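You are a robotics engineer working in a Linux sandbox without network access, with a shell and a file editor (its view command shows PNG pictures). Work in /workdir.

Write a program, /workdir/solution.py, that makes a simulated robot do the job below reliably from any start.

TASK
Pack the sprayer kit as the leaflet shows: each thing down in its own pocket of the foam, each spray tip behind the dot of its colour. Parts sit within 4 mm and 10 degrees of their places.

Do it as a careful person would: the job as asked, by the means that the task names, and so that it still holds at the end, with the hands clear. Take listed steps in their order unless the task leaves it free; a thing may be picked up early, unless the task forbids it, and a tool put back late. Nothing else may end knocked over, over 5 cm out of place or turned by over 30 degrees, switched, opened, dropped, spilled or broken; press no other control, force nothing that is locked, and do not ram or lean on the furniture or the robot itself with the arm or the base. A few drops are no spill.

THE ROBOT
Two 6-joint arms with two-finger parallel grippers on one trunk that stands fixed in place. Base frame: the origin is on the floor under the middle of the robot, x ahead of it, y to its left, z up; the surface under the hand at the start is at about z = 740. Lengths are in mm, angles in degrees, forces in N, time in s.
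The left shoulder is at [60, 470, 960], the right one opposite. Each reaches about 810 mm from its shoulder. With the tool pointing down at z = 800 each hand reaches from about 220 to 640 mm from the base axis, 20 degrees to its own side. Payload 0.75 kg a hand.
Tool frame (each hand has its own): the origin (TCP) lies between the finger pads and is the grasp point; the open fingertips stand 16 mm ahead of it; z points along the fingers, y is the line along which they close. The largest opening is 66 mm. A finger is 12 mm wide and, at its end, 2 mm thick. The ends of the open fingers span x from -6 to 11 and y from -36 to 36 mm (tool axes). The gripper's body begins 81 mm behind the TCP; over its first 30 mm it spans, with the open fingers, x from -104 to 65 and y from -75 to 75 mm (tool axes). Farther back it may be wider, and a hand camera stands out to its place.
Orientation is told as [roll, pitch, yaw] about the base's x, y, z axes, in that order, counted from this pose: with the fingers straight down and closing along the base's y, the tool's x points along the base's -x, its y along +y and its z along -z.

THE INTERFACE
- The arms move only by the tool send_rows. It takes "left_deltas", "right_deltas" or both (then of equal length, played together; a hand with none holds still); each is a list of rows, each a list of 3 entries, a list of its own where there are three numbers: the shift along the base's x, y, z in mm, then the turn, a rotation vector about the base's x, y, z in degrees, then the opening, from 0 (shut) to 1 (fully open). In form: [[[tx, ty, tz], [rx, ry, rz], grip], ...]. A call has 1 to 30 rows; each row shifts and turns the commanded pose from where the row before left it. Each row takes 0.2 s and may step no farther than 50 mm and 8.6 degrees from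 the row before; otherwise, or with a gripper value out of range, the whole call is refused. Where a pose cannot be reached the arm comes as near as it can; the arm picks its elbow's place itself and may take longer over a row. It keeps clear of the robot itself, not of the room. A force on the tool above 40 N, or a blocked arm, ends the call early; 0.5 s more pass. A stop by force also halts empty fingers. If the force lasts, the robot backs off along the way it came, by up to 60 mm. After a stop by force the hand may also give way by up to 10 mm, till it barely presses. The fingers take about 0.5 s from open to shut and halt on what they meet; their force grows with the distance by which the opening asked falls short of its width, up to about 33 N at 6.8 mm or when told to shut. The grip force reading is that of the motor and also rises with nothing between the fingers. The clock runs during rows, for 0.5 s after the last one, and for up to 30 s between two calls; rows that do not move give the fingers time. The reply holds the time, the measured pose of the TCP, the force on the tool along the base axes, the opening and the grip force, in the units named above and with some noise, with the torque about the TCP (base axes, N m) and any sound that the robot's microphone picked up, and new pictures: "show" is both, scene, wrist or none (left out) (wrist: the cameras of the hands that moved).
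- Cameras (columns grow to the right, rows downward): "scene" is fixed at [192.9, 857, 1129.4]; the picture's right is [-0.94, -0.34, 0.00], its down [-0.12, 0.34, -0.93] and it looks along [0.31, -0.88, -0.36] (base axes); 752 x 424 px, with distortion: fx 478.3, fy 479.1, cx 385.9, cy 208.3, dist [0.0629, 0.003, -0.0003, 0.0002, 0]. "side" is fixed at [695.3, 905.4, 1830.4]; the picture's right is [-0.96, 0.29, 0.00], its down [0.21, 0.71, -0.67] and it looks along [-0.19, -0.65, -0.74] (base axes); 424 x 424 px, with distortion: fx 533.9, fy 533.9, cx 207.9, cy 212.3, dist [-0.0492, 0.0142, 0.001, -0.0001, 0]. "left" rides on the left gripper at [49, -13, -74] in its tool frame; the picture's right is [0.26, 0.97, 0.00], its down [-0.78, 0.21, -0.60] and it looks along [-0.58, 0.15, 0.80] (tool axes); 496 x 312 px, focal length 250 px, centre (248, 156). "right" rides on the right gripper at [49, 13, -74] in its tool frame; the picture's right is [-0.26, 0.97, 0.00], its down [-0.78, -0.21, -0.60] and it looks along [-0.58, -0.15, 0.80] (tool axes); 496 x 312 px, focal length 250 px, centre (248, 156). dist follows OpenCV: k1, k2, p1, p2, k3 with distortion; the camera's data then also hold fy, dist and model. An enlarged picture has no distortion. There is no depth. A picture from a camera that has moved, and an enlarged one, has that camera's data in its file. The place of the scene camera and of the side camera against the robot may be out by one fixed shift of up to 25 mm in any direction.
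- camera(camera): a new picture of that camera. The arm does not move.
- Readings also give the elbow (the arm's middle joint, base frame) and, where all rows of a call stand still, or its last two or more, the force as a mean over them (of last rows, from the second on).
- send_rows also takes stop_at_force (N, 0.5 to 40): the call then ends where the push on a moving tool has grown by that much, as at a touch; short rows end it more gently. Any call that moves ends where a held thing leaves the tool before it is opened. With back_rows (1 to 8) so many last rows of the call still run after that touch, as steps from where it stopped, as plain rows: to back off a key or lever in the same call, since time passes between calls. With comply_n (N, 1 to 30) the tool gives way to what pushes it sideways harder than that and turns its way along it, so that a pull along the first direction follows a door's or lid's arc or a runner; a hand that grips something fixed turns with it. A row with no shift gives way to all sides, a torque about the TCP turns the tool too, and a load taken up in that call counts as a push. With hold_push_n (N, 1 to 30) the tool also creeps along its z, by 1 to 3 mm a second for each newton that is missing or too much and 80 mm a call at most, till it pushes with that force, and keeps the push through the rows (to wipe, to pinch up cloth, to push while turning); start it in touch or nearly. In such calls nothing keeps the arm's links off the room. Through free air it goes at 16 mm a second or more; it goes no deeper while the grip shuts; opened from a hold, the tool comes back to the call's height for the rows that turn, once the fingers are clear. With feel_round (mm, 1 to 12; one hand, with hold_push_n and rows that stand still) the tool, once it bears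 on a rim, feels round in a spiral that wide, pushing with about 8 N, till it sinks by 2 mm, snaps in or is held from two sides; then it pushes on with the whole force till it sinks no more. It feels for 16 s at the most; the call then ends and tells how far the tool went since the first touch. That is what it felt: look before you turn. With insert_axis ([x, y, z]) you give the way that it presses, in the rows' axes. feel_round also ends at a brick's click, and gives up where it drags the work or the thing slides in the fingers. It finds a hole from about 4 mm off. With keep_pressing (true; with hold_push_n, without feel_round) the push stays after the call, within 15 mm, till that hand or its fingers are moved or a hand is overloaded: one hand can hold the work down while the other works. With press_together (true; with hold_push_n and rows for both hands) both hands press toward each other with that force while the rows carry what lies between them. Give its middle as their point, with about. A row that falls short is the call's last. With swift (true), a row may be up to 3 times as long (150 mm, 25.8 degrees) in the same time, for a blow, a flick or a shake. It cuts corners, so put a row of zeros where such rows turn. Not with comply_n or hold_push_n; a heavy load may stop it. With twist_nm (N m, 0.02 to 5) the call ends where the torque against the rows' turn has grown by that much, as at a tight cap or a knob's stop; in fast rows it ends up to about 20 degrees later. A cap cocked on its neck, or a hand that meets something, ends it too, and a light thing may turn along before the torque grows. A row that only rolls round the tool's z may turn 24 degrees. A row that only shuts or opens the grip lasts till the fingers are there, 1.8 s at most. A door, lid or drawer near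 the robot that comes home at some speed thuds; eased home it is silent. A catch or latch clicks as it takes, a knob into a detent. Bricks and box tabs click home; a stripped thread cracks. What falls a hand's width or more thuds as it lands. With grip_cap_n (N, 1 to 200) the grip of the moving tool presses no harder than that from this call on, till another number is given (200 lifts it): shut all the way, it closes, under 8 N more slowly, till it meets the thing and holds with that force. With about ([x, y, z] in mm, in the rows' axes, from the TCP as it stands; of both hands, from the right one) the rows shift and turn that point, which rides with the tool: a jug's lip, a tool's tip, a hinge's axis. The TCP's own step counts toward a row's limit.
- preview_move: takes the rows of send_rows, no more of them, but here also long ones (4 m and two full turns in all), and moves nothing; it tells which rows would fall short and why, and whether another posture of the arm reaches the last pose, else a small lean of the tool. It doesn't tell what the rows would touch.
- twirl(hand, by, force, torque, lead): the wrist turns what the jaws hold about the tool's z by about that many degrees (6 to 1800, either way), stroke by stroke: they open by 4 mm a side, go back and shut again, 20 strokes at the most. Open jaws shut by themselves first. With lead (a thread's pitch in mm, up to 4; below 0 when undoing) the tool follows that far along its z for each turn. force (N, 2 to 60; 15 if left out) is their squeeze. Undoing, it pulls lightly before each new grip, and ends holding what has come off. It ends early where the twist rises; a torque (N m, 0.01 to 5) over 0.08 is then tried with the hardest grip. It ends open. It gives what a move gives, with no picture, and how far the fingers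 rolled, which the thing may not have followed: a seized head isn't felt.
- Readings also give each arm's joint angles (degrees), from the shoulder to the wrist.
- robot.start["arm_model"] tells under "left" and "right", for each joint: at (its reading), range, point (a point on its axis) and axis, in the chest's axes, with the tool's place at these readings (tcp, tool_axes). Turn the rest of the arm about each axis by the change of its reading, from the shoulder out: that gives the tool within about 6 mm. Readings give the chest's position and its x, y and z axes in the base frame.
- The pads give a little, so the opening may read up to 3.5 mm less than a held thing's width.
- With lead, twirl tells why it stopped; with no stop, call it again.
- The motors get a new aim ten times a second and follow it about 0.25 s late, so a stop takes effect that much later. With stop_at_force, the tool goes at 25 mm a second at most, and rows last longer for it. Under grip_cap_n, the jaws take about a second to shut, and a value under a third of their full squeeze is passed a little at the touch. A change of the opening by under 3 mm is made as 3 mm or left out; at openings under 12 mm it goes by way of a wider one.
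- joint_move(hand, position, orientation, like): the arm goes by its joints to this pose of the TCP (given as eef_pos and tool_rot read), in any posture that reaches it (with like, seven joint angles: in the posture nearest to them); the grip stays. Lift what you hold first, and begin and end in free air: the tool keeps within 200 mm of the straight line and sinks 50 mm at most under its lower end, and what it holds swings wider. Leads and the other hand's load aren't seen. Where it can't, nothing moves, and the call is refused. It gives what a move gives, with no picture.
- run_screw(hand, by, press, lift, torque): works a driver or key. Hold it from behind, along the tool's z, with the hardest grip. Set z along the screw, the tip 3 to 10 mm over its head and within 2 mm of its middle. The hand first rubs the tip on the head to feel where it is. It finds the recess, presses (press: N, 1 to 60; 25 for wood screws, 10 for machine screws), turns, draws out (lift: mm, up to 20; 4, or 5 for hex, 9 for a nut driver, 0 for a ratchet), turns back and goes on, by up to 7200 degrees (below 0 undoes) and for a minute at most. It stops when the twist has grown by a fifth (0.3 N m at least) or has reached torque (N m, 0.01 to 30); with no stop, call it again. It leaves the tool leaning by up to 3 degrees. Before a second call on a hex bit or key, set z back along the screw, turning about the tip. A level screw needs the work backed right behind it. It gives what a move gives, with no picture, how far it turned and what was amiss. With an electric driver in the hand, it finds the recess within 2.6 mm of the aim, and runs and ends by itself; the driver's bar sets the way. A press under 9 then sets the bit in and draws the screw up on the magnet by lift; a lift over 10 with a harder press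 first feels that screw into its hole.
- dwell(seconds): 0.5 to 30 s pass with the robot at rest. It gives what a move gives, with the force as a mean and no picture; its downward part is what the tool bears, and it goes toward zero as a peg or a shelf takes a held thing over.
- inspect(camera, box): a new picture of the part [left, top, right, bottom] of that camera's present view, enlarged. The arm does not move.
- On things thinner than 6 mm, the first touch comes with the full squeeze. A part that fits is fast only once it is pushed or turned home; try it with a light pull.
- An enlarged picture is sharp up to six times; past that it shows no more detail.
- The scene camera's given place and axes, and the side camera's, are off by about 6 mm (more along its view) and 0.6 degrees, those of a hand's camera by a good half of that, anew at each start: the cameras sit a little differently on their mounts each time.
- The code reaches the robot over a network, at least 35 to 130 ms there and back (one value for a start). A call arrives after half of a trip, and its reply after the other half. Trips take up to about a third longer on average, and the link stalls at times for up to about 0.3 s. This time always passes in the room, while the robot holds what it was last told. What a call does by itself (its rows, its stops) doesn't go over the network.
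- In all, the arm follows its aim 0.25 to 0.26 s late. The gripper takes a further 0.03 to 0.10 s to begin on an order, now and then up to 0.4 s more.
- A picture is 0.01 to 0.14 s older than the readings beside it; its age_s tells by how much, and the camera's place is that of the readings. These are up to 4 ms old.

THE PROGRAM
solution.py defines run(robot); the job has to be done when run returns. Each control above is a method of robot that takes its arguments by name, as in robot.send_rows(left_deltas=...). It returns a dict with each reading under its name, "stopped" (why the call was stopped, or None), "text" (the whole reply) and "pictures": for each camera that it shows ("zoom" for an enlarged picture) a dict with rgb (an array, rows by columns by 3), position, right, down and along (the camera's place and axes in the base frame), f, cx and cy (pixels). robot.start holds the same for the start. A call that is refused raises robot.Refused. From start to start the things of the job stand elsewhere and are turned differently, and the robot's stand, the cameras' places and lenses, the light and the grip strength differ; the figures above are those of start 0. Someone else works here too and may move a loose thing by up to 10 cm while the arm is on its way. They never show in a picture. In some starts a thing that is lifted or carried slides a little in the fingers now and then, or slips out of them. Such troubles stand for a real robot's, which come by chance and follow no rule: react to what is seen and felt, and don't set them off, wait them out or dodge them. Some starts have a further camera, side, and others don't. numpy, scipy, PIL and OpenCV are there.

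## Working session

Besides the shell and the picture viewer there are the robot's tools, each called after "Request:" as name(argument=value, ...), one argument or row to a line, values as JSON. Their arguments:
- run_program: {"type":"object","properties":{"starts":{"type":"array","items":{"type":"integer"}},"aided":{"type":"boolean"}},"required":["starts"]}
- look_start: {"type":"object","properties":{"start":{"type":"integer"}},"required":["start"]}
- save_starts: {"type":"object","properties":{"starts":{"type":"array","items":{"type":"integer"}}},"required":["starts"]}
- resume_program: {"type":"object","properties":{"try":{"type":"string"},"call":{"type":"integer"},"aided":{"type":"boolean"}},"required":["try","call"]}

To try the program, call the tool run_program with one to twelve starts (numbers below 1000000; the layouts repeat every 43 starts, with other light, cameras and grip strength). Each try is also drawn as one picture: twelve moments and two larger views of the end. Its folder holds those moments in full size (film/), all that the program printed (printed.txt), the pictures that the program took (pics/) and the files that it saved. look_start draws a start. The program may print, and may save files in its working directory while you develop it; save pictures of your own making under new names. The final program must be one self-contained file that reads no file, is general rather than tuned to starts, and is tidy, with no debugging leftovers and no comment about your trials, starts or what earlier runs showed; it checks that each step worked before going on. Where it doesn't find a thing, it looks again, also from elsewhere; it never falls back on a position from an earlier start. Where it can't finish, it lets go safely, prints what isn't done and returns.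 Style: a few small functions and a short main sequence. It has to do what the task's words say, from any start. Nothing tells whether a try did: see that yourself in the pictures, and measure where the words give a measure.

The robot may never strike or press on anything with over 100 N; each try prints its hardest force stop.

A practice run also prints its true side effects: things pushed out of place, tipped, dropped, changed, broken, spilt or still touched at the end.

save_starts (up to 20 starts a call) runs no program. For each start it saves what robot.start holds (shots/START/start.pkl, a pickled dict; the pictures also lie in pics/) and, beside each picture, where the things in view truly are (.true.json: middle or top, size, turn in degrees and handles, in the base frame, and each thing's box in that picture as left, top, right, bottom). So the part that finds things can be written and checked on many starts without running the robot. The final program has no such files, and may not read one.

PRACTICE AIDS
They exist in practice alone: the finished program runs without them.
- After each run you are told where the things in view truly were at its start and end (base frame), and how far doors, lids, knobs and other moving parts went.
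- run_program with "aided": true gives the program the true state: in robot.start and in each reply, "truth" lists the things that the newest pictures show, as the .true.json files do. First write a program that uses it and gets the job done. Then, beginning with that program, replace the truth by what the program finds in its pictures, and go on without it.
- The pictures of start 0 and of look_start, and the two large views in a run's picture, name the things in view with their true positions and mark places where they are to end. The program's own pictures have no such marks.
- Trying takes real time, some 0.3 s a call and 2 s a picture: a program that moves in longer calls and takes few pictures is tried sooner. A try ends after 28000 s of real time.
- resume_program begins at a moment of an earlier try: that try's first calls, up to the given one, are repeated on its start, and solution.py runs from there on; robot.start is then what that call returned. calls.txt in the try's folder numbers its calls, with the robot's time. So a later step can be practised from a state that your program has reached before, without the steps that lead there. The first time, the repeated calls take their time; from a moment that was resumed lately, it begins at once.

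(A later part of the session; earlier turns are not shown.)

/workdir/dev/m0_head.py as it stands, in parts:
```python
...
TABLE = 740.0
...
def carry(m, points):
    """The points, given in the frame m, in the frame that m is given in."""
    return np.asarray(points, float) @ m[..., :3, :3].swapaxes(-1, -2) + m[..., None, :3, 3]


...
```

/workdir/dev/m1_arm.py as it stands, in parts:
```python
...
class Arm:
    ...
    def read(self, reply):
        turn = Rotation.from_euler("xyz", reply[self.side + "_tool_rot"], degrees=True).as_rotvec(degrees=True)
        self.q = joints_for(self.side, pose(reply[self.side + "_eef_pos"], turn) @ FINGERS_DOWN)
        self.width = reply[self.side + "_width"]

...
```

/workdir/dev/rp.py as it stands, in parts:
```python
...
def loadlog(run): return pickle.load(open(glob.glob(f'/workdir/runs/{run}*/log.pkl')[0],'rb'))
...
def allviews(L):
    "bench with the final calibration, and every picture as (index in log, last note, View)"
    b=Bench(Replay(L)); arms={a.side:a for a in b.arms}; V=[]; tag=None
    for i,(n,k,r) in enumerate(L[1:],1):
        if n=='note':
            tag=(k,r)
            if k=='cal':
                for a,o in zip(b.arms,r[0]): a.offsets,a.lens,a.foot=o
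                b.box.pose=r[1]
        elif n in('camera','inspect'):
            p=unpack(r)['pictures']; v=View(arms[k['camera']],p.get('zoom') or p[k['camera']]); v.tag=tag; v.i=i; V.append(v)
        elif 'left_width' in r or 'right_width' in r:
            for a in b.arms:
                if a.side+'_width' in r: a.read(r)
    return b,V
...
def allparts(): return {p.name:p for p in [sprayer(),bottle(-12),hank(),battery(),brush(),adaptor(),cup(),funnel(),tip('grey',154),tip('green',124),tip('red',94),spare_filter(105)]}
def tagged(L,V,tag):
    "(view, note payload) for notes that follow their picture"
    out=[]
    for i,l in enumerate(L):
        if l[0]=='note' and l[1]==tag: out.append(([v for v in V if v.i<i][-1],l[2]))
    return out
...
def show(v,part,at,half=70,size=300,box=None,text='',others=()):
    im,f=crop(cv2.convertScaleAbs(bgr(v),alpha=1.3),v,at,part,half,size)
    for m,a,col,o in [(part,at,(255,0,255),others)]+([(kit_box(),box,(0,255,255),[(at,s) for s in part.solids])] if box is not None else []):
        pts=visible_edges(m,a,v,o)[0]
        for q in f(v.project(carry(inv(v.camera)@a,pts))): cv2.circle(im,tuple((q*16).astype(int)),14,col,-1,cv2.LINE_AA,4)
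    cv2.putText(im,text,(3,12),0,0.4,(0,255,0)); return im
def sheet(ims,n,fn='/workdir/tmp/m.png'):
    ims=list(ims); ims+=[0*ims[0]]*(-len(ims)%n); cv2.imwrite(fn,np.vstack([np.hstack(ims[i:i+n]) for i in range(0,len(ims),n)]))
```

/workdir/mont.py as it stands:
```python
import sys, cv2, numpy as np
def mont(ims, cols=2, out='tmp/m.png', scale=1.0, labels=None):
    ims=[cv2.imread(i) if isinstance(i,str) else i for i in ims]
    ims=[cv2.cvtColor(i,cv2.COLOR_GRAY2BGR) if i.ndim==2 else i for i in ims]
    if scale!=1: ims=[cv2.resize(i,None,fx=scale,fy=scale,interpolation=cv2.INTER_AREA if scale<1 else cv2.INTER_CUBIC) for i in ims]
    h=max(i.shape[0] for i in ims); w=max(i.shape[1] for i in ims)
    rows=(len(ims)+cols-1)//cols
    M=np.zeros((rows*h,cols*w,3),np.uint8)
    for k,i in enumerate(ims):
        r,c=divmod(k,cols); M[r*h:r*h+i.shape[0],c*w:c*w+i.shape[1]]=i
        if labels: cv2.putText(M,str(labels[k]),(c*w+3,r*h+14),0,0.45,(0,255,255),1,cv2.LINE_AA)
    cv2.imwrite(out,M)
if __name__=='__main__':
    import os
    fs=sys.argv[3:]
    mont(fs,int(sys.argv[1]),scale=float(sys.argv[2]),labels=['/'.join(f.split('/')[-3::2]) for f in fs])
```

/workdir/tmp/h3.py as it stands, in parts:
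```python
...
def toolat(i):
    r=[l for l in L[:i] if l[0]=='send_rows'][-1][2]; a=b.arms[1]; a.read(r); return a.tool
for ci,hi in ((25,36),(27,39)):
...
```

Request:
run_program(
  starts=[1,5,6,9,10,12],
  aided=true,
)

```text
start 1: the program ran to its end; ended at 564 s after 326 calls; force stops 0; side effects: kit cable is still touched; picture: runs/022_start1/film.png
truly, at the start (base frame, mm): kit box middle [423.0, 24.0, 772.0], turned -90.0 degrees; cordless sprayer middle [453.0, 343.0, 764.0], turned -91.0 degrees; refill bottle middle [416.0, 294.0, 762.0], turned -77.0 degrees; refill bottle middle [293.0, 261.0, 762.0], turned -90.0 degrees; cleaning brush middle [404.0, 517.0, 748.0], turned 60.0 degrees; spare battery middle [242.0, -516.0, 749.0], turned -5.0 degrees; banded cable hank middle [296.0, 361.0, 749.0], turned -115.0 degrees; small funnel middle [515.0, -236.0, 762.0], turned 162.0 degrees; dosing cup middle [543.0, -333.0, 761.0], turned -27.0 degrees; charging adaptor middle [477.0, -466.0, 761.0], turned 52.0 degrees; spray tip middle [416.0, -277.0, 755.0], turned -83.0 degrees; spray tip middle [442.0, -227.0, 755.0], turned 86.0 degrees; spray tip middle [399.0, -231.0, 755.0], turned -63.0 degrees; spare filter middle [251.0, -335.0, 764.0], turned -69.0 degrees; spare filter middle [443.0, -340.0, 756.0], turned -77.0 degrees; kitting board middle [265.0, -297.0, 746.0], turned -96.0 degrees
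truly, at the end (base frame, mm): kit box middle [408.0, 37.0, 772.0], turned -94.0 degrees; cordless sprayer middle [435.0, 84.0, 777.0], turned -94.0 degrees; refill bottle middle [381.0, 51.0, 777.0], turned -94.0 degrees; refill bottle middle [378.0, -10.0, 777.0], turned -94.0 degrees; cleaning brush middle [404.0, 517.0, 748.0], turned 60.0 degrees; spare battery middle [242.0, -516.0, 749.0], turned -5.0 degrees; banded cable hank middle [203.0, 176.0, 803.0], turned 85.0 degrees; small funnel middle [515.0, -236.0, 762.0], turned 162.0 degrees; dosing cup middle [543.0, -333.0, 761.0], turned -27.0 degrees; charging adaptor middle [477.0, -466.0, 761.0], turned 52.0 degrees; spray tip middle [416.0, -277.0, 755.0], turned -83.0 degrees; spray tip middle [442.0, -227.0, 755.0], turned 86.0 degrees; spray tip middle [399.0, -231.0, 755.0], turned -63.0 degrees; spare filter middle [251.0, -335.0, 764.0], turned -69.0 degrees; spare filter middle [443.0, -340.0, 756.0], turned -77.0 degrees; kitting board middle [265.0, -297.0, 746.0], turned -96.0 degrees
24 rms 0.73 box [420.4  28.5] -89.51050197482944
Traceback (most recent call last):
  File "solution.py", line 1250, in run
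    try: _run(_Log(robot))
         ~~~~^^^^^^^^^^^^^
  File "solution.py", line 1228, in run
    pack(bench, part)
    ~~~~^^^^^^^^^^^^^
  File "solution.py", line 1181, in pack
    put(bench, holding[0])
    ~~~^^^^^^^^^^^^^^^^^^^
  File "solution.py", line 1145, in put
    arm.step(arm.joints(offset @ raised(tool, depth + 7)))
    ~~~~~~~~^^^^^^^^^^^^^^^^^^^^^^^^^^^^^^^^^^^^^^^^^^^^^^
  File "solution.py", line 165, in step
    n = int(np.sqrt(np.max(abs(way) * [1, 1, 1, 0.6, 0.6, 0.4]) + 2 * arch) * 2.5) + 1
        ~~~^^^^^^^^^^^^^^^^^^^^^^^^^^^^^^^^^^^^^^^^^^^^^^^^^^^^^^^^^^^^^^^^^^^^^^^
ValueError: cannot convert float NaN to integer

cpu 56 s, 327 calls

start 5: the program ran to its end; ended at 1476 s after 1112 calls; force stops 0; side effects: none; picture: runs/022_start5/film.png
truly, at the start (base frame, mm): kit box middle [483.0, -81.0, 772.0], turned -89.0 degrees; cordless sprayer middle [568.0, 275.0, 764.0], turned -90.0 degrees; refill bottle middle [461.0, 181.0, 762.0], turned -119.0 degrees; refill bottle middle [337.0, 233.0, 762.0], turned 117.0 degrees; cleaning brush middle [399.0, 402.0, 748.0], turned 39.0 degrees; spare battery middle [330.0, -456.0, 757.0], turned 50.0 degrees; banded cable hank middle [247.0, 227.0, 749.0], turned -86.0 degrees; small funnel middle [605.0, -332.0, 762.0], turned -165.0 degrees; dosing cup middle [596.0, -416.0, 761.0], turned -18.0 degrees; charging adaptor middle [524.0, -337.0, 761.0], turned -146.0 degrees; spray tip middle [504.0, -400.0, 755.0], turned -139.0 degrees; spray tip middle [579.0, -524.0, 755.0], turned -102.0 degrees; spray tip middle [307.0, -292.0, 755.0], turned -63.0 degrees; spare filter middle [520.0, -512.0, 756.0], turned 20.0 degrees; spare filter middle [296.0, -209.0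, 756.0], turned 63.0 degrees; kitting board middle [340.0, -453.0, 746.0], turned -105.0 degrees
truly, at the end (base frame, mm): kit box middle [481.0, -82.0, 772.0], turned -89.0 degrees; cordless sprayer middle [504.0, -33.0, 777.0], turned -89.0 degrees; refill bottle middle [452.0, -72.0, 777.0], turned -89.0 degrees; refill bottle middle [453.0, -133.0, 777.0], turned -89.0 degrees; cleaning brush middle [378.0, 28.0, 778.0], turned -89.0 degrees; spare battery middle [378.0, -76.0, 777.0], turned -89.0 degrees; banded cable hank middle [379.0, -169.0, 778.0], turned -89.0 degrees; small funnel middle [569.0, -207.0, 780.0], turned -70.0 degrees; dosing cup middle [512.0, -184.0, 778.0], turned 115.0 degrees; charging adaptor middle [510.0, -231.0, 778.0], turned 91.0 degrees; spray tip middle [464.0, -177.0, 780.0], turned 118.0 degrees; spray tip middle [464.0, -205.0, 780.0], turned 24.0 degrees; spray tip middle [466.0, -236.0, 780.0], turned 48.0 degrees; spare filter middle [421.0, -188.0, 780.0], turned -107.0 degrees; spare filter middle [422.0, -228.0, 780.0], turned -119.0 degrees; kitting board middle [340.0, -453.0, 746.0], turned -105.0 degrees
24 rms 0.61 box [478.9 -80.2] -89.10145560178817
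cpu 69 s, 1113 calls

start 6: the program ran to its end; ended at 1098 s after 773 calls; force stops 0; side effects: none; picture: runs/022_start6/film.png
truly, at the start (base frame, mm): kit box middle [454.0, 9.0, 772.0], turned -87.0 degrees; cordless sprayer middle [567.0, 352.0, 764.0], turned -92.0 degrees; refill bottle middle [521.0, 291.0, 762.0], turned -87.0 degrees; refill bottle middle [350.0, 261.0, 762.0], turned -90.0 degrees; cleaning brush middle [310.0, 401.0, 748.0], turned -94.0 degrees; spare battery middle [451.0, -378.0, 757.0], turned -87.0 degrees; banded cable hank middle [384.0, 382.0, 749.0], turned -130.0 degrees; small funnel middle [655.0, -248.0, 762.0], turned -60.0 degrees; dosing cup middle [565.0, -294.0, 761.0], turned 33.0 degrees; charging adaptor middle [569.0, -471.0, 761.0], turned 53.0 degrees; spray tip middle [487.0, -311.0, 755.0], turned -35.0 degrees; spray tip middle [536.0, -367.0, 755.0], turned -60.0 degrees; spray tip middle [545.0, -227.0, 755.0], turned -86.0 degrees; spare filter middle [293.0, -204.0, 756.0], turned 76.0 degrees; spare filter middle [314.0, -311.0, 749.0], turned 97.0 degrees; kitting board middle [391.0, -317.0, 746.0], turned -81.0 degrees
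truly, at the end (base frame, mm): kit box middle [451.0, 9.0, 772.0], turned -87.0 degrees; cordless sprayer middle [472.0, 61.0, 777.0], turned -86.0 degrees; refill bottle middle [422.0, 21.0, 777.0], turned -87.0 degrees; refill bottle middle [427.0, -41.0, 777.0], turned -87.0 degrees; cleaning brush middle [342.0, 113.0, 778.0], turned -87.0 degrees; spare battery middle [349.0, 12.0, 777.0], turned -87.0 degrees; banded cable hank middle [354.0, -80.0, 778.0], turned -87.0 degrees; small funnel middle [545.0, -111.0, 780.0], turned -54.0 degrees; dosing cup middle [486.0, -91.0, 778.0], turned 85.0 degrees; charging adaptor middle [487.0, -138.0, 786.0], turned 93.0 degrees; spray tip middle [437.0, -86.0, 780.0], turned -128.0 degrees; spray tip middle [440.0, -115.0, 780.0], turned -158.0 degrees; spray tip middle [440.0, -147.0, 780.0], turned -105.0 degrees; spare filter middle [396.0, -139.0, 780.0], turned 22.0 degrees; spare filter middle [388.0, -97.0, 785.0], turned 86.0 degrees; kitting board middle [391.0, -317.0, 746.0], turned -81.0 degrees
23 rms 0.61 box [454.8   9.8] -86.4117871783022
cpu 63 s, 774 calls

start 9: the program ran to its end; ended at 973 s after 613 calls; force stops 0; side effects: none; picture: runs/022_start9/film.png
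truly, at the start (base frame, mm): kit box middle [445.0, -2.0, 772.0], turned -89.0 degrees; cordless sprayer middle [523.0, 355.0, 764.0], turned -89.0 degrees; refill bottle middle [471.0, 301.0, 762.0], turned -92.0 degrees; refill bottle middle [344.0, 275.0, 762.0], turned -55.0 degrees; cleaning brush middle [339.0, 485.0, 748.0], turned -44.0 degrees; spare battery middle [412.0, -460.0, 749.0], turned 89.0 degrees; banded cable hank middle [268.0, 60.0, 749.0], turned 101.0 degrees; small funnel middle [482.0, -414.0, 762.0], turned 86.0 degrees; dosing cup middle [581.0, -248.0, 761.0], turned -166.0 degrees; charging adaptor middle [598.0, -322.0, 761.0], turned -67.0 degrees; spray tip middle [511.0, -277.0, 755.0], turned -80.0 degrees; spray tip middle [566.0, -449.0, 755.0], turned -125.0 degrees; spray tip middle [477.0, -218.0, 755.0], turned -63.0 degrees; spare filter middle [515.0, -349.0, 756.0], turned 137.0 degrees; spare filter middle [315.0, -335.0, 764.0], turned 152.0 degrees; kitting board middle [328.0, -310.0, 746.0], turned -90.0 degrees
truly, at the end (base frame, mm): kit box middle [442.0, -2.0, 772.0], turned -89.0 degrees; cordless sprayer middle [465.0, 47.0, 777.0], turned -89.0 degrees; refill bottle middle [415.0, -53.0, 777.0], turned -89.0 degrees; refill bottle middle [413.0, 9.0, 777.0], turned -89.0 degrees; cleaning brush middle [337.0, 107.0, 778.0], turned -90.0 degrees; spare battery middle [341.0, 7.0, 781.0], turned -91.0 degrees; banded cable hank middle [283.0, 87.0, 749.0], turned 98.0 degrees; small funnel middle [532.0, -127.0, 780.0], turned 136.0 degrees; dosing cup middle [473.0, -103.0, 778.0], turned -46.0 degrees; charging adaptor middle [472.0, -149.0, 778.0], turned -89.0 degrees; spray tip middle [426.0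, -96.0, 780.0], turned 161.0 degrees; spray tip middle [426.0, -126.0, 780.0], turned 18.0 degrees; spray tip middle [427.0, -156.0, 780.0], turned 138.0 degrees; spare filter middle [383.0, -108.0, 780.0], turned 14.0 degrees; spare filter middle [383.0, -147.0, 780.0], turned -92.0 degrees; kitting board middle [328.0, -310.0, 746.0], turned -90.0 degrees
24 rms 1.07 box [436.8  -1.8] -89.34264233482749
TROUBLE the cable hank is not where it was
TROUBLE the right arm was stopped: stopped in row 3 (right hand): the held thing left the tool; the commanded pose is now the measured one
cpu 65 s, 614 calls

start 10: the program ran to its end; ended at 1019 s after 705 calls; force stops 0; side effects: none; picture: runs/022_start10/film.png
truly, at the start (base frame, mm): kit box middle [425.0, -27.0, 772.0], turned -89.0 degrees; cordless sprayer middle [532.0, 334.0, 764.0], turned -109.0 degrees; refill bottle middle [481.0, 273.0, 762.0], turned -108.0 degrees; refill bottle middle [280.0, 229.0, 762.0], turned -150.0 degrees; cleaning brush middle [312.0, 455.0, 748.0], turned -19.0 degrees; spare battery middle [516.0, -394.0, 749.0], turned -12.0 degrees; banded cable hank middle [365.0, 214.0, 749.0], turned 100.0 degrees; small funnel middle [422.0, -516.0, 762.0], turned 172.0 degrees; dosing cup middle [597.0, -476.0, 761.0], turned 145.0 degrees; charging adaptor middle [617.0, -273.0, 761.0], turned 19.0 degrees; spray tip middle [503.0, -333.0, 755.0], turned -96.0 degrees; spray tip middle [418.0, -366.0, 755.0], turned -169.0 degrees; spray tip middle [408.0, -318.0, 755.0], turned -104.0 degrees; spare filter middle [432.0, -239.0, 756.0], turned 6.0 degrees; spare filter middle [525.0, -253.0, 756.0], turned -79.0 degrees; kitting board middle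 [328.0, -360.0, 746.0], turned -90.0 degrees
truly, at the end (base frame, mm): kit box middle [419.0, -27.0, 772.0], turned -88.0 degrees; cordless sprayer middle [441.0, 23.0, 777.0], turned -88.0 degrees; refill bottle middle [392.0, -17.0, 777.0], turned -89.0 degrees; refill bottle middle [393.0, -78.0, 777.0], turned -89.0 degrees; cleaning brush middle [313.0, 79.0, 778.0], turned -89.0 degrees; spare battery middle [315.0, -22.0, 777.0], turned -88.0 degrees; banded cable hank middle [319.0, -115.0, 778.0], turned -89.0 degrees; small funnel middle [509.0, -150.0, 780.0], turned 154.0 degrees; dosing cup middle [451.0, -129.0, 778.0], turned -147.0 degrees; charging adaptor middle [450.0, -174.0, 778.0], turned -89.0 degrees; spray tip middle [403.0, -121.0, 780.0], turned -136.0 degrees; spray tip middle [404.0, -152.0, 780.0], turned 156.0 degrees; spray tip middle [404.0, -182.0, 780.0], turned 154.0 degrees; spare filter middle [361.0, -174.0, 780.0], turned -166.0 degrees; spare filter middle [360.0, -134.0, 780.0], turned 117.0 degrees; kitting board middle [328.0, -360.0, 746.0], turned -90.0 degrees
23 rms 0.7 box [418.8 -26.3] -88.9785204958765
cpu 65 s, 706 calls

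start 12: the program ran to its end; ended at 2313 s after 1358 calls; force stops 0; side effects: none; picture: runs/022_start12/film.png
truly, at the start (base frame, mm): kit box middle [406.0, -39.0, 772.0], turned -97.0 degrees; cordless sprayer middle [528.0, 315.0, 764.0], turned -82.0 degrees; refill bottle middle [478.0, 212.0, 762.0], turned -95.0 degrees; refill bottle middle [333.0, 483.0, 762.0], turned -106.0 degrees; cleaning brush middle [311.0, 286.0, 748.0], turned -175.0 degrees; spare battery middle [424.0, -357.0, 749.0], turned 126.0 degrees; banded cable hank middle [324.0, 365.0, 749.0], turned -67.0 degrees; small funnel middle [612.0, -302.0, 762.0], turned -3.0 degrees; dosing cup middle [527.0, -380.0, 761.0], turned -20.0 degrees; charging adaptor middle [600.0, -441.0, 761.0], turned 107.0 degrees; spray tip middle [479.0, -300.0, 755.0], turned -3.0 degrees; spray tip middle [476.0, -392.0, 755.0], turned 3.0 degrees; spray tip middle [557.0, -264.0, 755.0], turned -179.0 degrees; spare filter middle [325.0, -425.0, 764.0], turned 98.0 degrees; spare filter middle [339.0, -317.0, 764.0], turned 65.0 degrees; kitting board middle [327.0, -366.0, 746.0], turned -91.0 degrees
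truly, at the end (base frame, mm): kit box middle [405.0, -38.0, 772.0], turned -97.0 degrees; cordless sprayer middle [435.0, 8.0, 777.0], turned -97.0 degrees; refill bottle middle [380.0, -24.0, 777.0], turned -97.0 degrees; refill bottle middle [372.0, -85.0, 777.0], turned -97.0 degrees; cleaning brush middle [316.0, 85.0, 781.0], turned -97.0 degrees; spare battery middle [304.0, -23.0, 782.0], turned -97.0 degrees; banded cable hank middle [293.0, -109.0, 778.0], turned 83.0 degrees; small funnel middle [477.0, -173.0, 780.0], turned 89.0 degrees; dosing cup middle [422.0, -143.0, 778.0], turned -165.0 degrees; charging adaptor middle [599.0, -397.0, 753.0], turned 109.0 degrees; spray tip middle [377.0, -128.0, 780.0], turned -51.0 degrees; spray tip middle [371.0, -159.0, 780.0], turned -37.0 degrees; spray tip middle [369.0, -188.0, 780.0], turned 58.0 degrees; spare filter middle [327.0, -178.0, 786.0], turned 170.0 degrees; spare filter middle [331.0, -135.0, 780.0], turned 162.0 degrees; kitting board middle [327.0, -366.0, 746.0], turned -91.0 degrees
24 rms 0.78 box [400.3 -36.1] -96.48847452937606
TROUBLE the bottle is not where it was
TROUBLE the right arm was stopped: stopped in row 9 (right hand): the held thing left the tool; the commanded pose is now the measured one
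TROUBLE the adaptor is nowhere to be seen
TROUBLE the adaptor is not where it was
TROUBLE the adaptor is nowhere to be seen
TROUBLE the adaptor is nowhere to be seen
TROUBLE the adaptor is nowhere to be seen
TROUBLE the adaptor is nowhere to be seen
TROUBLE the adaptor is nowhere to be seen
TROUBLE the adaptor is nowhere to be seen
TROUBLE the adaptor is nowhere to be seen
TROUBLE the adaptor is nowhere to be seen
cpu 120 s, 1359 calls
```

```bash
cd /workdir; ls runs/022_start1 runs/022_start1/film; du -sh runs/022_start1; df -h /workdir | tail -1; grep -E "^[a-zT]|tries" runs/022_start{1,5,6}/say.txt | sed 's/runs.022_//; s/.say.txt//' | paste - - | cut -c1-150; sed -n '/cable hank/,$p' runs/022_start1/say.txt | cut -c1-260 | head -40
```

```text
runs/022_start1:
calls.txt
film
film.png
log.pkl
pics
printed.txt
say.txt
solution.py

runs/022_start1/film:
00_0s.png
01_29s.png
02_52s.png
03_81s.png
04_115s.png
05_148s.png
06_180s.png
07_229s.png
08_321s.png
09_399s.png
10_468s.png
11_564s.png
38M	runs/022_start1
/dev/vda        252G  3.1G   79G   4% /
start1:sprayer left cost 2 total 2 pitch 0	start1:  tries 4 short 0.6
start1:bottle left cost 0 total 0 pitch 0	start1:  tries 1 short -0.0
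start1:bottle left cost 2 total 2 pitch 15	start1:  tries 1 short 0.6
start1:cable hank left cost 2 total 2 pitch 10	start5:sprayer left cost 14 total 14 pitch 35
start5:  tries 3 short 1.0	start5:bottle left cost 0 total 40 pitch 0
start5:  tries 8 short 7.6	start5:bottle right cost 0 total 0 pitch 5
start5:  tries 1 short 0.8	start5:bottle left cost 0 total 40 pitch 0
start5:  tries 8 short 0.8	start5:bottle right cost 0 total 0 pitch 0
start5:  tries 1 short 0.9	start5:cable hank left cost 0 total 41 pitch 0
start5:  tries 8 short 0.3	start5:cable hank right cost 1 total 1 pitch 5
start5:  tries 1 short 0.3	start5:battery right cost 0 total 0 pitch 5
start5:  tries 1 short -0.6	start5:brush left cost 0 total 0 pitch 0
start5:  tries 4 short 1.2	start5:adaptor right cost 1 total 1 pitch 0
start5:  tries 1 short -0.0	start5:cup right cost 2 total 2 pitch 25
start5:  tries 1 short 1.0	start5:funnel right cost 2 total 2 pitch 25
start5:  tries 1 short 0.9	start5:grey tip right cost 0 total 0 pitch 5
start5:  tries 1 short 2.8	start5:green tip right cost 0 total 0 pitch 10
start5:  tries 1 short 0.4	start5:red tip right cost 0 total 0 pitch 0
start5:  tries 1 short 0.9	start5:filter right cost 0 total 0 pitch 0
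start5:  tries 1 short 4.2	start5:filter right cost 0 total 0 pitch 0
start5:  tries 5 short 5.1	start6:sprayer left cost 2 total 2 pitch 10
start6:  tries 1 short 0.5	start6:bottle left cost 0 total 0 pitch 10
start6:  tries 1 short -1.4	start6:bottle left cost 7 total 7 pitch 30
start6:  tries 1 short -0.8	start6:cable hank left cost 4 total 4 pitch 20
start6:  tries 1 short -2.1	start6:battery right cost 0 total 0 pitch 10
start6:  tries 1 short 1.0	start6:brush left cost 6 total 6 pitch 35
start6:  tries 1 short 0.3	start6:adaptor right cost 1 total 1 pitch 5
start6:  tries 8 short 17.4	start6:cup right cost 0 total 0 pitch 5
start6:  tries 1 short 0.9	start6:funnel right cost 2 total 2 pitch 25
start6:  tries 1 short 8.3	start6:grey tip right cost 0 total 0 pitch 0
start6:  tries 1 short 1.0	start6:green tip right cost 0 total 0 pitch 0
start6:  tries 1 short -0.1	start6:red tip right cost 0 total 0 pitch 0
start6:  tries 1 short 1.0	start6:filter right cost 5 total 5 pitch 45
start6:  tries 8 short 11.9	start6:filter right cost 0 total 0 pitch 0
start6:  tries 3 short 5.9	
cable hank left cost 2 total 2 pitch 10
  close q 0.95 n 151 [-0.1  0.9  2.  -0.6  0.1 -0.4]
  close q 0.95 n 152 [-0.  -0.4 -0.5 -0.2  0.1  0.2]
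  grip 22.8/24.0 q 0.84 n 93 [ 0.8 -0.6 -0.1  0.1 -0.  -0.2] [-0.   1.5  0.2]
  held q 0.86 n 96 | q 0.88 n 98 [-0.1  0.2  0.8 -0.   0.   0.1]
  held q 0.75 n 83 | q 0.71 n 79 [-0.2  0.3  1.3  0.4 -0.5  0.4]
  box  q 0.96 n 217 [ 0.4 -1.  -0.4  0.1  0.   0.1]
  held q 0.35 n 39 | q 0.61 n 70 [ 1.4 -1.4 -1.4  1.1  2.  -1.8]
  box  q 1.00 n 150 [-0.5 -0.  -0.3  0.   0.  -0. ]
     (-0.0 1.5 -10.9|0)(-0.1 1.9 -10.6|2)(-0.0 1.2 -8.8|2)(-0.1 1.0 -7.1|2)(0.0 0.8 -5.5|3)(-0.3 1.0 -5.0|4)(-0.4 0.8 -5.0|6) [0.8 0.5 0.4]
  held q 0.42 n 48 | q 0.63 n 69 [ 2.2 -1.6 -5.7  0.2  5.6 -0.9]
  box  q 1.00 n 156 [ 0.2  0.1 -0.2 -0.1  0.   0. ]
     (-1.4 0.1 -14.4|0)(-1.2 0.2 -14.2|2)(-1.5 0.7 -14.0|4)(-1.6 0.9 -13.6|5) [ 0.5  0.3 -0. ]
  held q 0.47 n 55 | q 0.50 n 54 [ 2.5 -1.3 -4.6 -0.3  5.6 -1.8]
  box  q 0.98 n 168 [ 0.2  0.2  0.1 -0.   0.1  0. ]
     (-1.0 1.8 -13.2|0)(-1.6 2.8 -13.3|2)(-1.6 2.9 -12.8|4)(-1.5 2.6 -12.4|5)(-1.4 1.9 -10.9|6) [ 1.9  0.9 -0.1]
  held q 0.38 n 44 | q 0.45 n 48 [ 2.4 -0.7 -3.1  1.3 10.5 -0.9]
  box  q 1.00 n 176 [ 0.1  0.1 -0.2 -0.   0.1 -0. ]
     (0.7 0.2 -11.7|0)(0.3 0.9 -11.2|1)(0.3 1.0 -11.1|3)(-0.1 1.8 -11.2|5)(-0.2 1.7 -10.6|7) [0.9 0.2 0.1]
  held q 0.37 n 43 | q 0.50 n 55 [ 1.6 -0.8 -3.1  0.2  7.2  1. ]
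  box  q 1.00 n 185 [ 0.2 -0.1 -0.1 -0.   0.   0. ]
     (-0.3 0.2 -10.9|0)(-0.5 0.7 -10.8|2)(-0.5 0.6 -10.4|3)(-0.6 0.7 -10.4|5) [ 0.7  0.2 -0.2]
  held q 0.32 n 38 | q 0.52 n 55 [ 3.2 -1.7 -5.4  0.3 10.6 -1.9]
  box  q 1.00 n 167 [ 0.1  0.5 -0.4 -0.   0.1  0. ]
     (-3.1 1.1 -16.9|0)(-3.1 1.0 -16.6|2)(-3.1 0.7 -15.3|2)(-2.9 0.5 -15.3|4)(-2.7 0.4 -15.3|6) [ 1.3  1.4 -0.2]
  held q 0.28 n 30 | q 0.49 n 45 [ 2.2 -0.4 -1.8 -0.9  9.7  0.9]
  box  q 0.92 n 197 [-0.2 -1.1  0.1  0.   0.1 -0.2]
     (3.3 -11.6 -15.3|0)(3.3 -9.1 -15.5|2)(2.8 -4.5 -15.1|4)(2.1 -1.5 -15.1|6) [ 0.4  0.3 -0.2]
  held q 0.21 n 23 | q 0.86 n 94 [-9.   4.3 13.2 -1.2 -1.   5.2]
  box  q 0.00 n 0 [0. 0. 0. 0. 0. 0.]
```

```bash
cd /workdir && cat > tmp/h4.py <<'E'
exec(open('/workdir/dev/rp.py').read())
P=allparts(); ims=[]
for run,name,idx in (('022_start1','cable hank',(0,1,2)),('022_start6','adaptor',(0,1,2,4)),('022_start6','filter',(0,2,5))):
    L=loadlog(run); b,V=allviews(L); H=[h for h in tagged(L,V,'held') if h[1][0]==name]
    for i in idx:
        v,(n,same,mv)=H[i]; ims.append(show(v,P[n],same,half=100 if n!='filter' else 70,text=f'{run[4:]} {i}'))
sheet(ims,5)
E
python3 tmp/h4.py && sed -n '/^adaptor/,/^cup/p' runs/022_start6/say.txt | cut -c1-200 | head -24;  sed -n '/^filter/,$p' runs/022_start6/say.txt | cut -c1-200 | head -20
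```

```text
adaptor right cost 1 total 1 pitch 5
  close q 1.00 n 158 [ 0.5 -0.8 -0.8 -0.1  0.9 -0.7]
  close q 0.98 n 157 [ 0.2 -0.5 -0.2  0.8  0.5  0.7]
  grip 24.8/25.8 q 0.78 n 90 [-0.5 -1.3  0.1 -0.  -0.1  0.3] [-0.5 -0.3 -0.3]
  held q 0.73 n 81 | q 0.96 n 101 [ 1.4  0.3 -1.5 -0.4 -0.6  0.2]
  held q 0.77 n 81 | q 0.77 n 82 [ 0.5  0.2 -0.7 -1.3  0.4  0.1]
  box  q 1.00 n 98 [-0.1  1.   0.1 -0.  -0.  -0. ]
  held q 0.59 n 62 | q 0.76 n 81 [ 3.6  1.1 -5.  -1.1  3.7 -0.5]
  box  q 1.00 n 103 [ 0.2 -0.1  0.   0.1 -0.   0.1]
     (-0.0 1.0 -10.1|0)(0.1 1.2 -8.0|0)(0.4 0.9 -7.2|1)(0.3 0.7 -7.2|3)(-0.5 -0.1 -7.1|5)(-0.8 -1.0 -4.6|5)(-1.7 -1.9 -4.6|7) [-0.3  0.4 -0.1]
  held q 0.39 n 42 | q 0.60 n 65 [ 2.2  0.6 -2.7 -0.8  1.9  0.1]
  box  q 1.00 n 98 [-0.3  0.3 -0.1  0.1  0.   0. ]
     (-2.1 -0.6 -14.3|0)(-1.9 -0.5 -12.3|0)(-1.0 -0.1 -10.1|0)(-1.2 -0.2 -9.9|2)(-1.2 -0.2 -9.8|4)(-1.2 -0.2 -9.8|6) [-0.7  1.3 -0.2]
  held q 0.47 n 51 | q 0.51 n 59 [ 1.2  0.6 -3.9  1.4 -0.  -0.1]
  box  q 1.00 n 92 [ 0.2 -0.3 -0.   0.1  0.  -0. ]
     (1.5 1.6 -9.4|0)(-0.2 0.8 -8.7|1)(-0.6 0.5 -8.6|3)(-1.3 -0.1 -8.7|5) [ 0.   0.2 -0.1]
  held q 0.36 n 39 | q 0.54 n 58 [ 0.1  0.8 -2.5 -0.4 -0.8  0.5]
  box  q 1.00 n 81 [-0.   0.  -0.1  0.1  0.1  0. ]
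     (-1.0 -2.0 -16.0|0)(-2.0 -2.8 -16.1|2)(-0.7 -1.0 -12.4|0)(-0.7 -0.6 -11.2|1)(-0.9 -0.7 -11.2|3)(-1.6 -1.0 -10.7|5)(-1.9 -0.9 -10.5|7) [-0.9  1.5 -0.4]
  held q 0.29 n 31 | q 0.69 n 77 [ 3.3  0.8 -1.3  0.2  8.1  0.6]
  box  q 0.99 n 80 [0.1 0.2 0.1 0.1 0.  0. ]
     (-1.0 0.5 -12.2|0)(-0.9 0.3 -12.3|2)(-0.1 -0.6 -12.7|5)(-0.5 -1.1 -12.3|6) [-0.6  0.7 -0.2]
  held q 0.33 n 37 | q 0.53 n 58 [ 0.2  0.1 -0.4 -0.7  0.1  1.5]
  box  q 1.00 n 73 [ 0.1 -0.3 -0.1  0.1  0.   0. ]
filter right cost 5 total 5 pitch 45
  close q 0.95 n 158 [ 1.3 -0.3  4.6 -0.1  1.  -0.3]
  close q 0.99 n 162 [ 0.1  0.2 -0.4 -0.1  0.5 -0.3]
  grip 16.3/18.0 q 0.80 n 76 [ 0.2  0.  -0.1  0.  -0.1  0. ] [0.9 0.1 0.9]
  held q 0.95 n 89 | q 0.86 n 90 [-5.1 -0.6  8.2  0.4  9.1  0.3]
  held q 0.90 n 85 | q 0.94 n 89 [-1.1 -0.1  1.8  0.3  0.4 -0.1]
  box  q 0.84 n 173 [-0.4 -0.8  0.1  0.1  0.  -0.1]
  held q 0.86 n 81 | q 0.95 n 93 [-1.1 -0.   1.8  0.   0.1  0.1]
  box  q 0.85 n 87 [ 0.2  0.5  0.1  0.3 -0.2 -0. ]
     (0.1 -2.8 -13.3|0)(-0.6 -3.4 -11.7|0)(-0.9 -3.4 -11.0|2)(-0.7 -2.3 -8.4|1)(-0.5 -1.2 -6.7|1)(-0.1 0.2 -4.6|1)(-0.2 0.7 -3.1|2)(-0.7 0.5 -3.1|4)(-0.8 0.2 -3.0|6) [-0.8  1.3 -0.7]
  held q 0.91 n 86 | q 0.97 n 91 [-1.1 -0.   1.8  0.1  0.3  0. ]
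  box  q 0.93 n 106 [-0.4 -0.5  0.3  0.1 -0.   0.1]
     (-0.6 0.1 -13.0|0)(-0.7 -0.2 -11.3|0)(-0.4 0.8 -7.6|0)(-0.4 0.6 -6.9|1)(0.3 0.6 -4.1|0)(0.4 0.4 -2.5|1)(-0.0 0.1 -2.4|3)(-0.4 -0.1 -2.7|5) [-0.1  1.1 -0.2]
  held q 0.90 n 85 | q 0.93 n 87 [-0.6  0.1  0.9  0.1 -0.9 -0.2]
  box  q 0.91 n 107 [-0.  -0.2 -0.1  0.2 -0.1 -0. ]
     (-0.3 -2.2 -13.6|0)(-0.9 -2.7 -13.4|2)(-1.0 -2.7 -12.0|2)(-1.4 -1.9 -10.2|3)(-0.9 -0.2 -8.0|2)(-0.7 -0.1 -6.0|2)(-0.7 0.3 -4.2|3)(-0.7 -0.1 -3.2|4)(-1.1 -0.3 -3.1|5) [-1.2  0.9 -0.1]
  held q 0.83 n 78 | q 0.91 n 87 [-1.2 -0.1  1.8  0.   0.5  0.2]
  box  q 0.87 n 96 [-0.4 -0.1  0.2  0.2 -0.1  0.1]
     (-0.3 0.2 -13.0|0)(-0.5 -0.0 -11.2|0)(-0.4 0.3 -9.1|0)(-0.2 0.3 -7.5|0)(-0.3 0.3 -5.6|1)(-0.6 0.7 -2.9|0)(-1.0 0.3 -2.9|2)(-0.8 -0.1 -2.9|4)(-1.0 -0.8 -2.9|6) [-1.   1.1  0.4]
  held q 0.91 n 86 | q 0.94 n 89 [-1.1  0.   1.7  0.1  0.3 -0. ]
```

View /workdir/tmp/m.png

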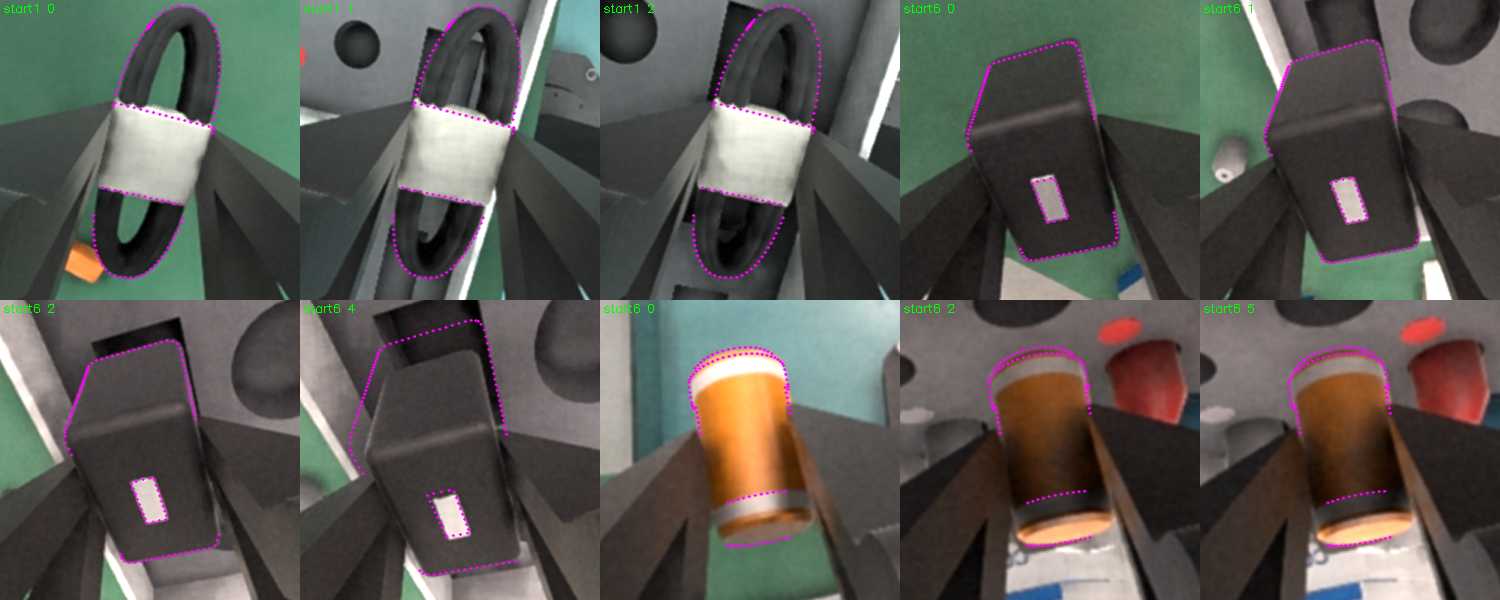

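```bash
cd /workdir && sed -n '/^cable hank/,/^brush/p' runs/022_start9/say.txt | grep -v "^     (" | cut -c1-130 | head -34; echo ------; sed -n '/^adaptor/,/^cup/p' runs/022_start12/say.txt | cut -c1-130 | head -9; cat > tmp/z1.py <<'E'
exec(open('/workdir/dev/rp.py').read())
import collections
Z=collections.defaultdict(list); P=allparts()
for s in (1,5,6,9,10,12):
    L=loadlog(f'022_start{s}'); N=[l for l in L if l[0]=='note']
    for i,l in enumerate(N):
        if l[1]=='grip':
            z=carry(l[2][1],P[l[2][0]].points)[:,2].min()-TABLE
            Z[l[2][0].split()[-1]].append(z if z<5.5 else z-8)
    if s in (9,12):
        prev=None
        for i,l in enumerate(L):
            if l[0] in('send_rows',) and l[2].get('stopped'):
                print(s,i,l[2]['stopped'][:50],l[2]['right_eef_pos'],l[2]['right_width'],len(list(l[1].values())[0]),'prev',[ (x[2]['right_eef_pos'],x[2]['right_width'],x[2]['time_s']) for x in L[i-6:i] if x[0]=='send_rows'][-2:],l[2]['time_s'])
                print(l[2]['text'][:200].replace('\n',' | '), [k for k in l[2] if 'sound' in k or 'heard' in k])
for k,v in Z.items(): print(k,np.array(v).round(1),'mean %.1f'%np.mean(v))
E
python3 tmp/z1.py
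```

```text
cable hank right cost 6 total 6 pitch 0
  close q 0.92 n 160 [ 0.1  0.3  0.6  0.4 -0.2  0.4]
  close q 0.13 n 23 [ 1.2 -4.9 12.7  0.7  0.3 11.4]
TROUBLE the cable hank is not where it was
cable hank left cost 589 total 629 pitch 20
battery right cost 0 total 0 pitch 0
  close q 0.99 n 119 [-0.6 -5.   7.1  1.1 -0.   0.1]
  close q 0.97 n 115 [-0.2 -0.4 -0.9  1.1  0.1  0.1]
  grip 16.4/18.0 q 0.61 n 43 [-0.   1.1 -0.1  0.   0.   1.7] [-0.4 -0.5  0.3]
  held q 0.51 n 36 | q 0.85 n 55 [-9.5 -1.   7.   1.1  6.8  2. ]
  held q 0.74 n 48 | q 0.83 n 52 [-2.1 -0.1  1.   0.4  3.7  1.2]
  box  q 0.89 n 140 [-0.9 -0.9 -0.   0.1 -0.1 -0. ]
  held q 0.71 n 46 | q 0.84 n 54 [-1.6  0.1 -0.7  0.   4.5  0.9]
  box  q 0.94 n 109 [ 0.4  0.1  0.1 -0.  -0.1  0. ]
  tries 1 short 5.5
  box  q 0.81 n 289 [-1.2 -2.7  0.6  0.  -0.2  0.1]
  after q 0.52 n 53 q 1.00 n 118 [ 0.3  6.9  7.7 11.2  1.7 -1. ]
brush left cost 0 total 0 pitch 5
------
adaptor right cost 4 total 4 pitch 25
  close q 0.87 n 135 [-0.2  0.3  1.1 -0.2 -0.7 -0. ]
  close q 0.97 n 152 [-0.2  0.5 -0.9  1.5  0.3  0.5]
  grip 25.1/25.8 q 1.00 n 93 [-0.4  0.7  0.   0.2  0.2  0.3] [ 1.3  0.3 -0. ]
TROUBLE the right arm was stopped: stopped in row 9 (right hand): the held thing left the tool; the commanded pose is now the meas
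TROUBLE the adaptor is nowhere to be seen
adaptor right cost 3 total 3 pitch 20
  close q 0.51 n 55 [ 4.7 -1.2 12.7  0.3 -0.2 -1.1]
  close q 0.46 n 71 [ 3.8 -3.   4.5 -2.1 -1.6  0.7]
9 500 stopped in row 3 (right hand): the held thing left [526.4, -124.3, 806.2] 17.2 6 prev [([530.2, -122.9, 804.4], 10.3, 696.8), ([528.5, -123.0, 798.0], 18.5, 698.5)] 700.1
time_s: 700.1 | left_eef_pos: [280.6, 420.8, 1094.7] | left_tool_rot: [-1.6, -3.2, 1.8] | left_ft_force: [0.0, 0.0, 0.2] | left_torque: [0.0, 0.0, 0.03] | left_width: 65.9 | left_grasp_force: 0.1 | left_joint angle []
12 586 stopped in row 9 (right hand): the held thing left [595.2, -440.9, 861.1] 0.0 9 prev [([596.2, -440.8, 780.2], 37.5, 783.4), ([596.4, -441.2, 779.9], 25.1, 784.8)] 787.5
time_s: 787.5 | left_eef_pos: [284.4, 422.0, 1092.2] | left_tool_rot: [0.3, -3.3, -0.7] | left_ft_force: [0.8, -0.1, 0.3] | left_torque: [0.06, 0.04, 0.02] | left_width: 66.0 | left_grasp_force: 0.1 | left_joint an []
sprayer [1.8 1.9 1.4 1.4 1.3 1.8] mean 1.6
bottle [ 0.3  0.7 51.2 -0.4  0.3 -0.1  0.   0.4  1.1  0.6  2.   0.6  0.2 50.3  0.3  0.7 51.2] mean 9.4
hank [1.3 0.8 0.6 0.2 1.2 1.3] mean 0.9
battery [2.1 1.6 0.9 5.  0.5 2.1] mean 2.1
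brush [-0.6  1.4  0.5  2.5  0.2 -0.6] mean 0.6
adaptor [-0.3 -2.8 -1.5 -1.1 -0.1 -0.3] mean -1.0
cup [1.1 1.3 0.7 1.3 1.4 1.1] mean 1.1
funnel [2.2 1.6 2.2 1.9 0.7 2.2] mean 1.8
tip [ 2.   2.   2.6  3.  -0.2  2.3  1.9  1.   1.3  3.2  2.6  2.   1.4  0.6  1.3  2.   2.   2.6] mean 1.9
filter [ 5.2  3.  -1.4 -1.2  3.9 -1.  -1.2  3.1 -2.1  5.2  5.2  3. ] mean 1.8
```

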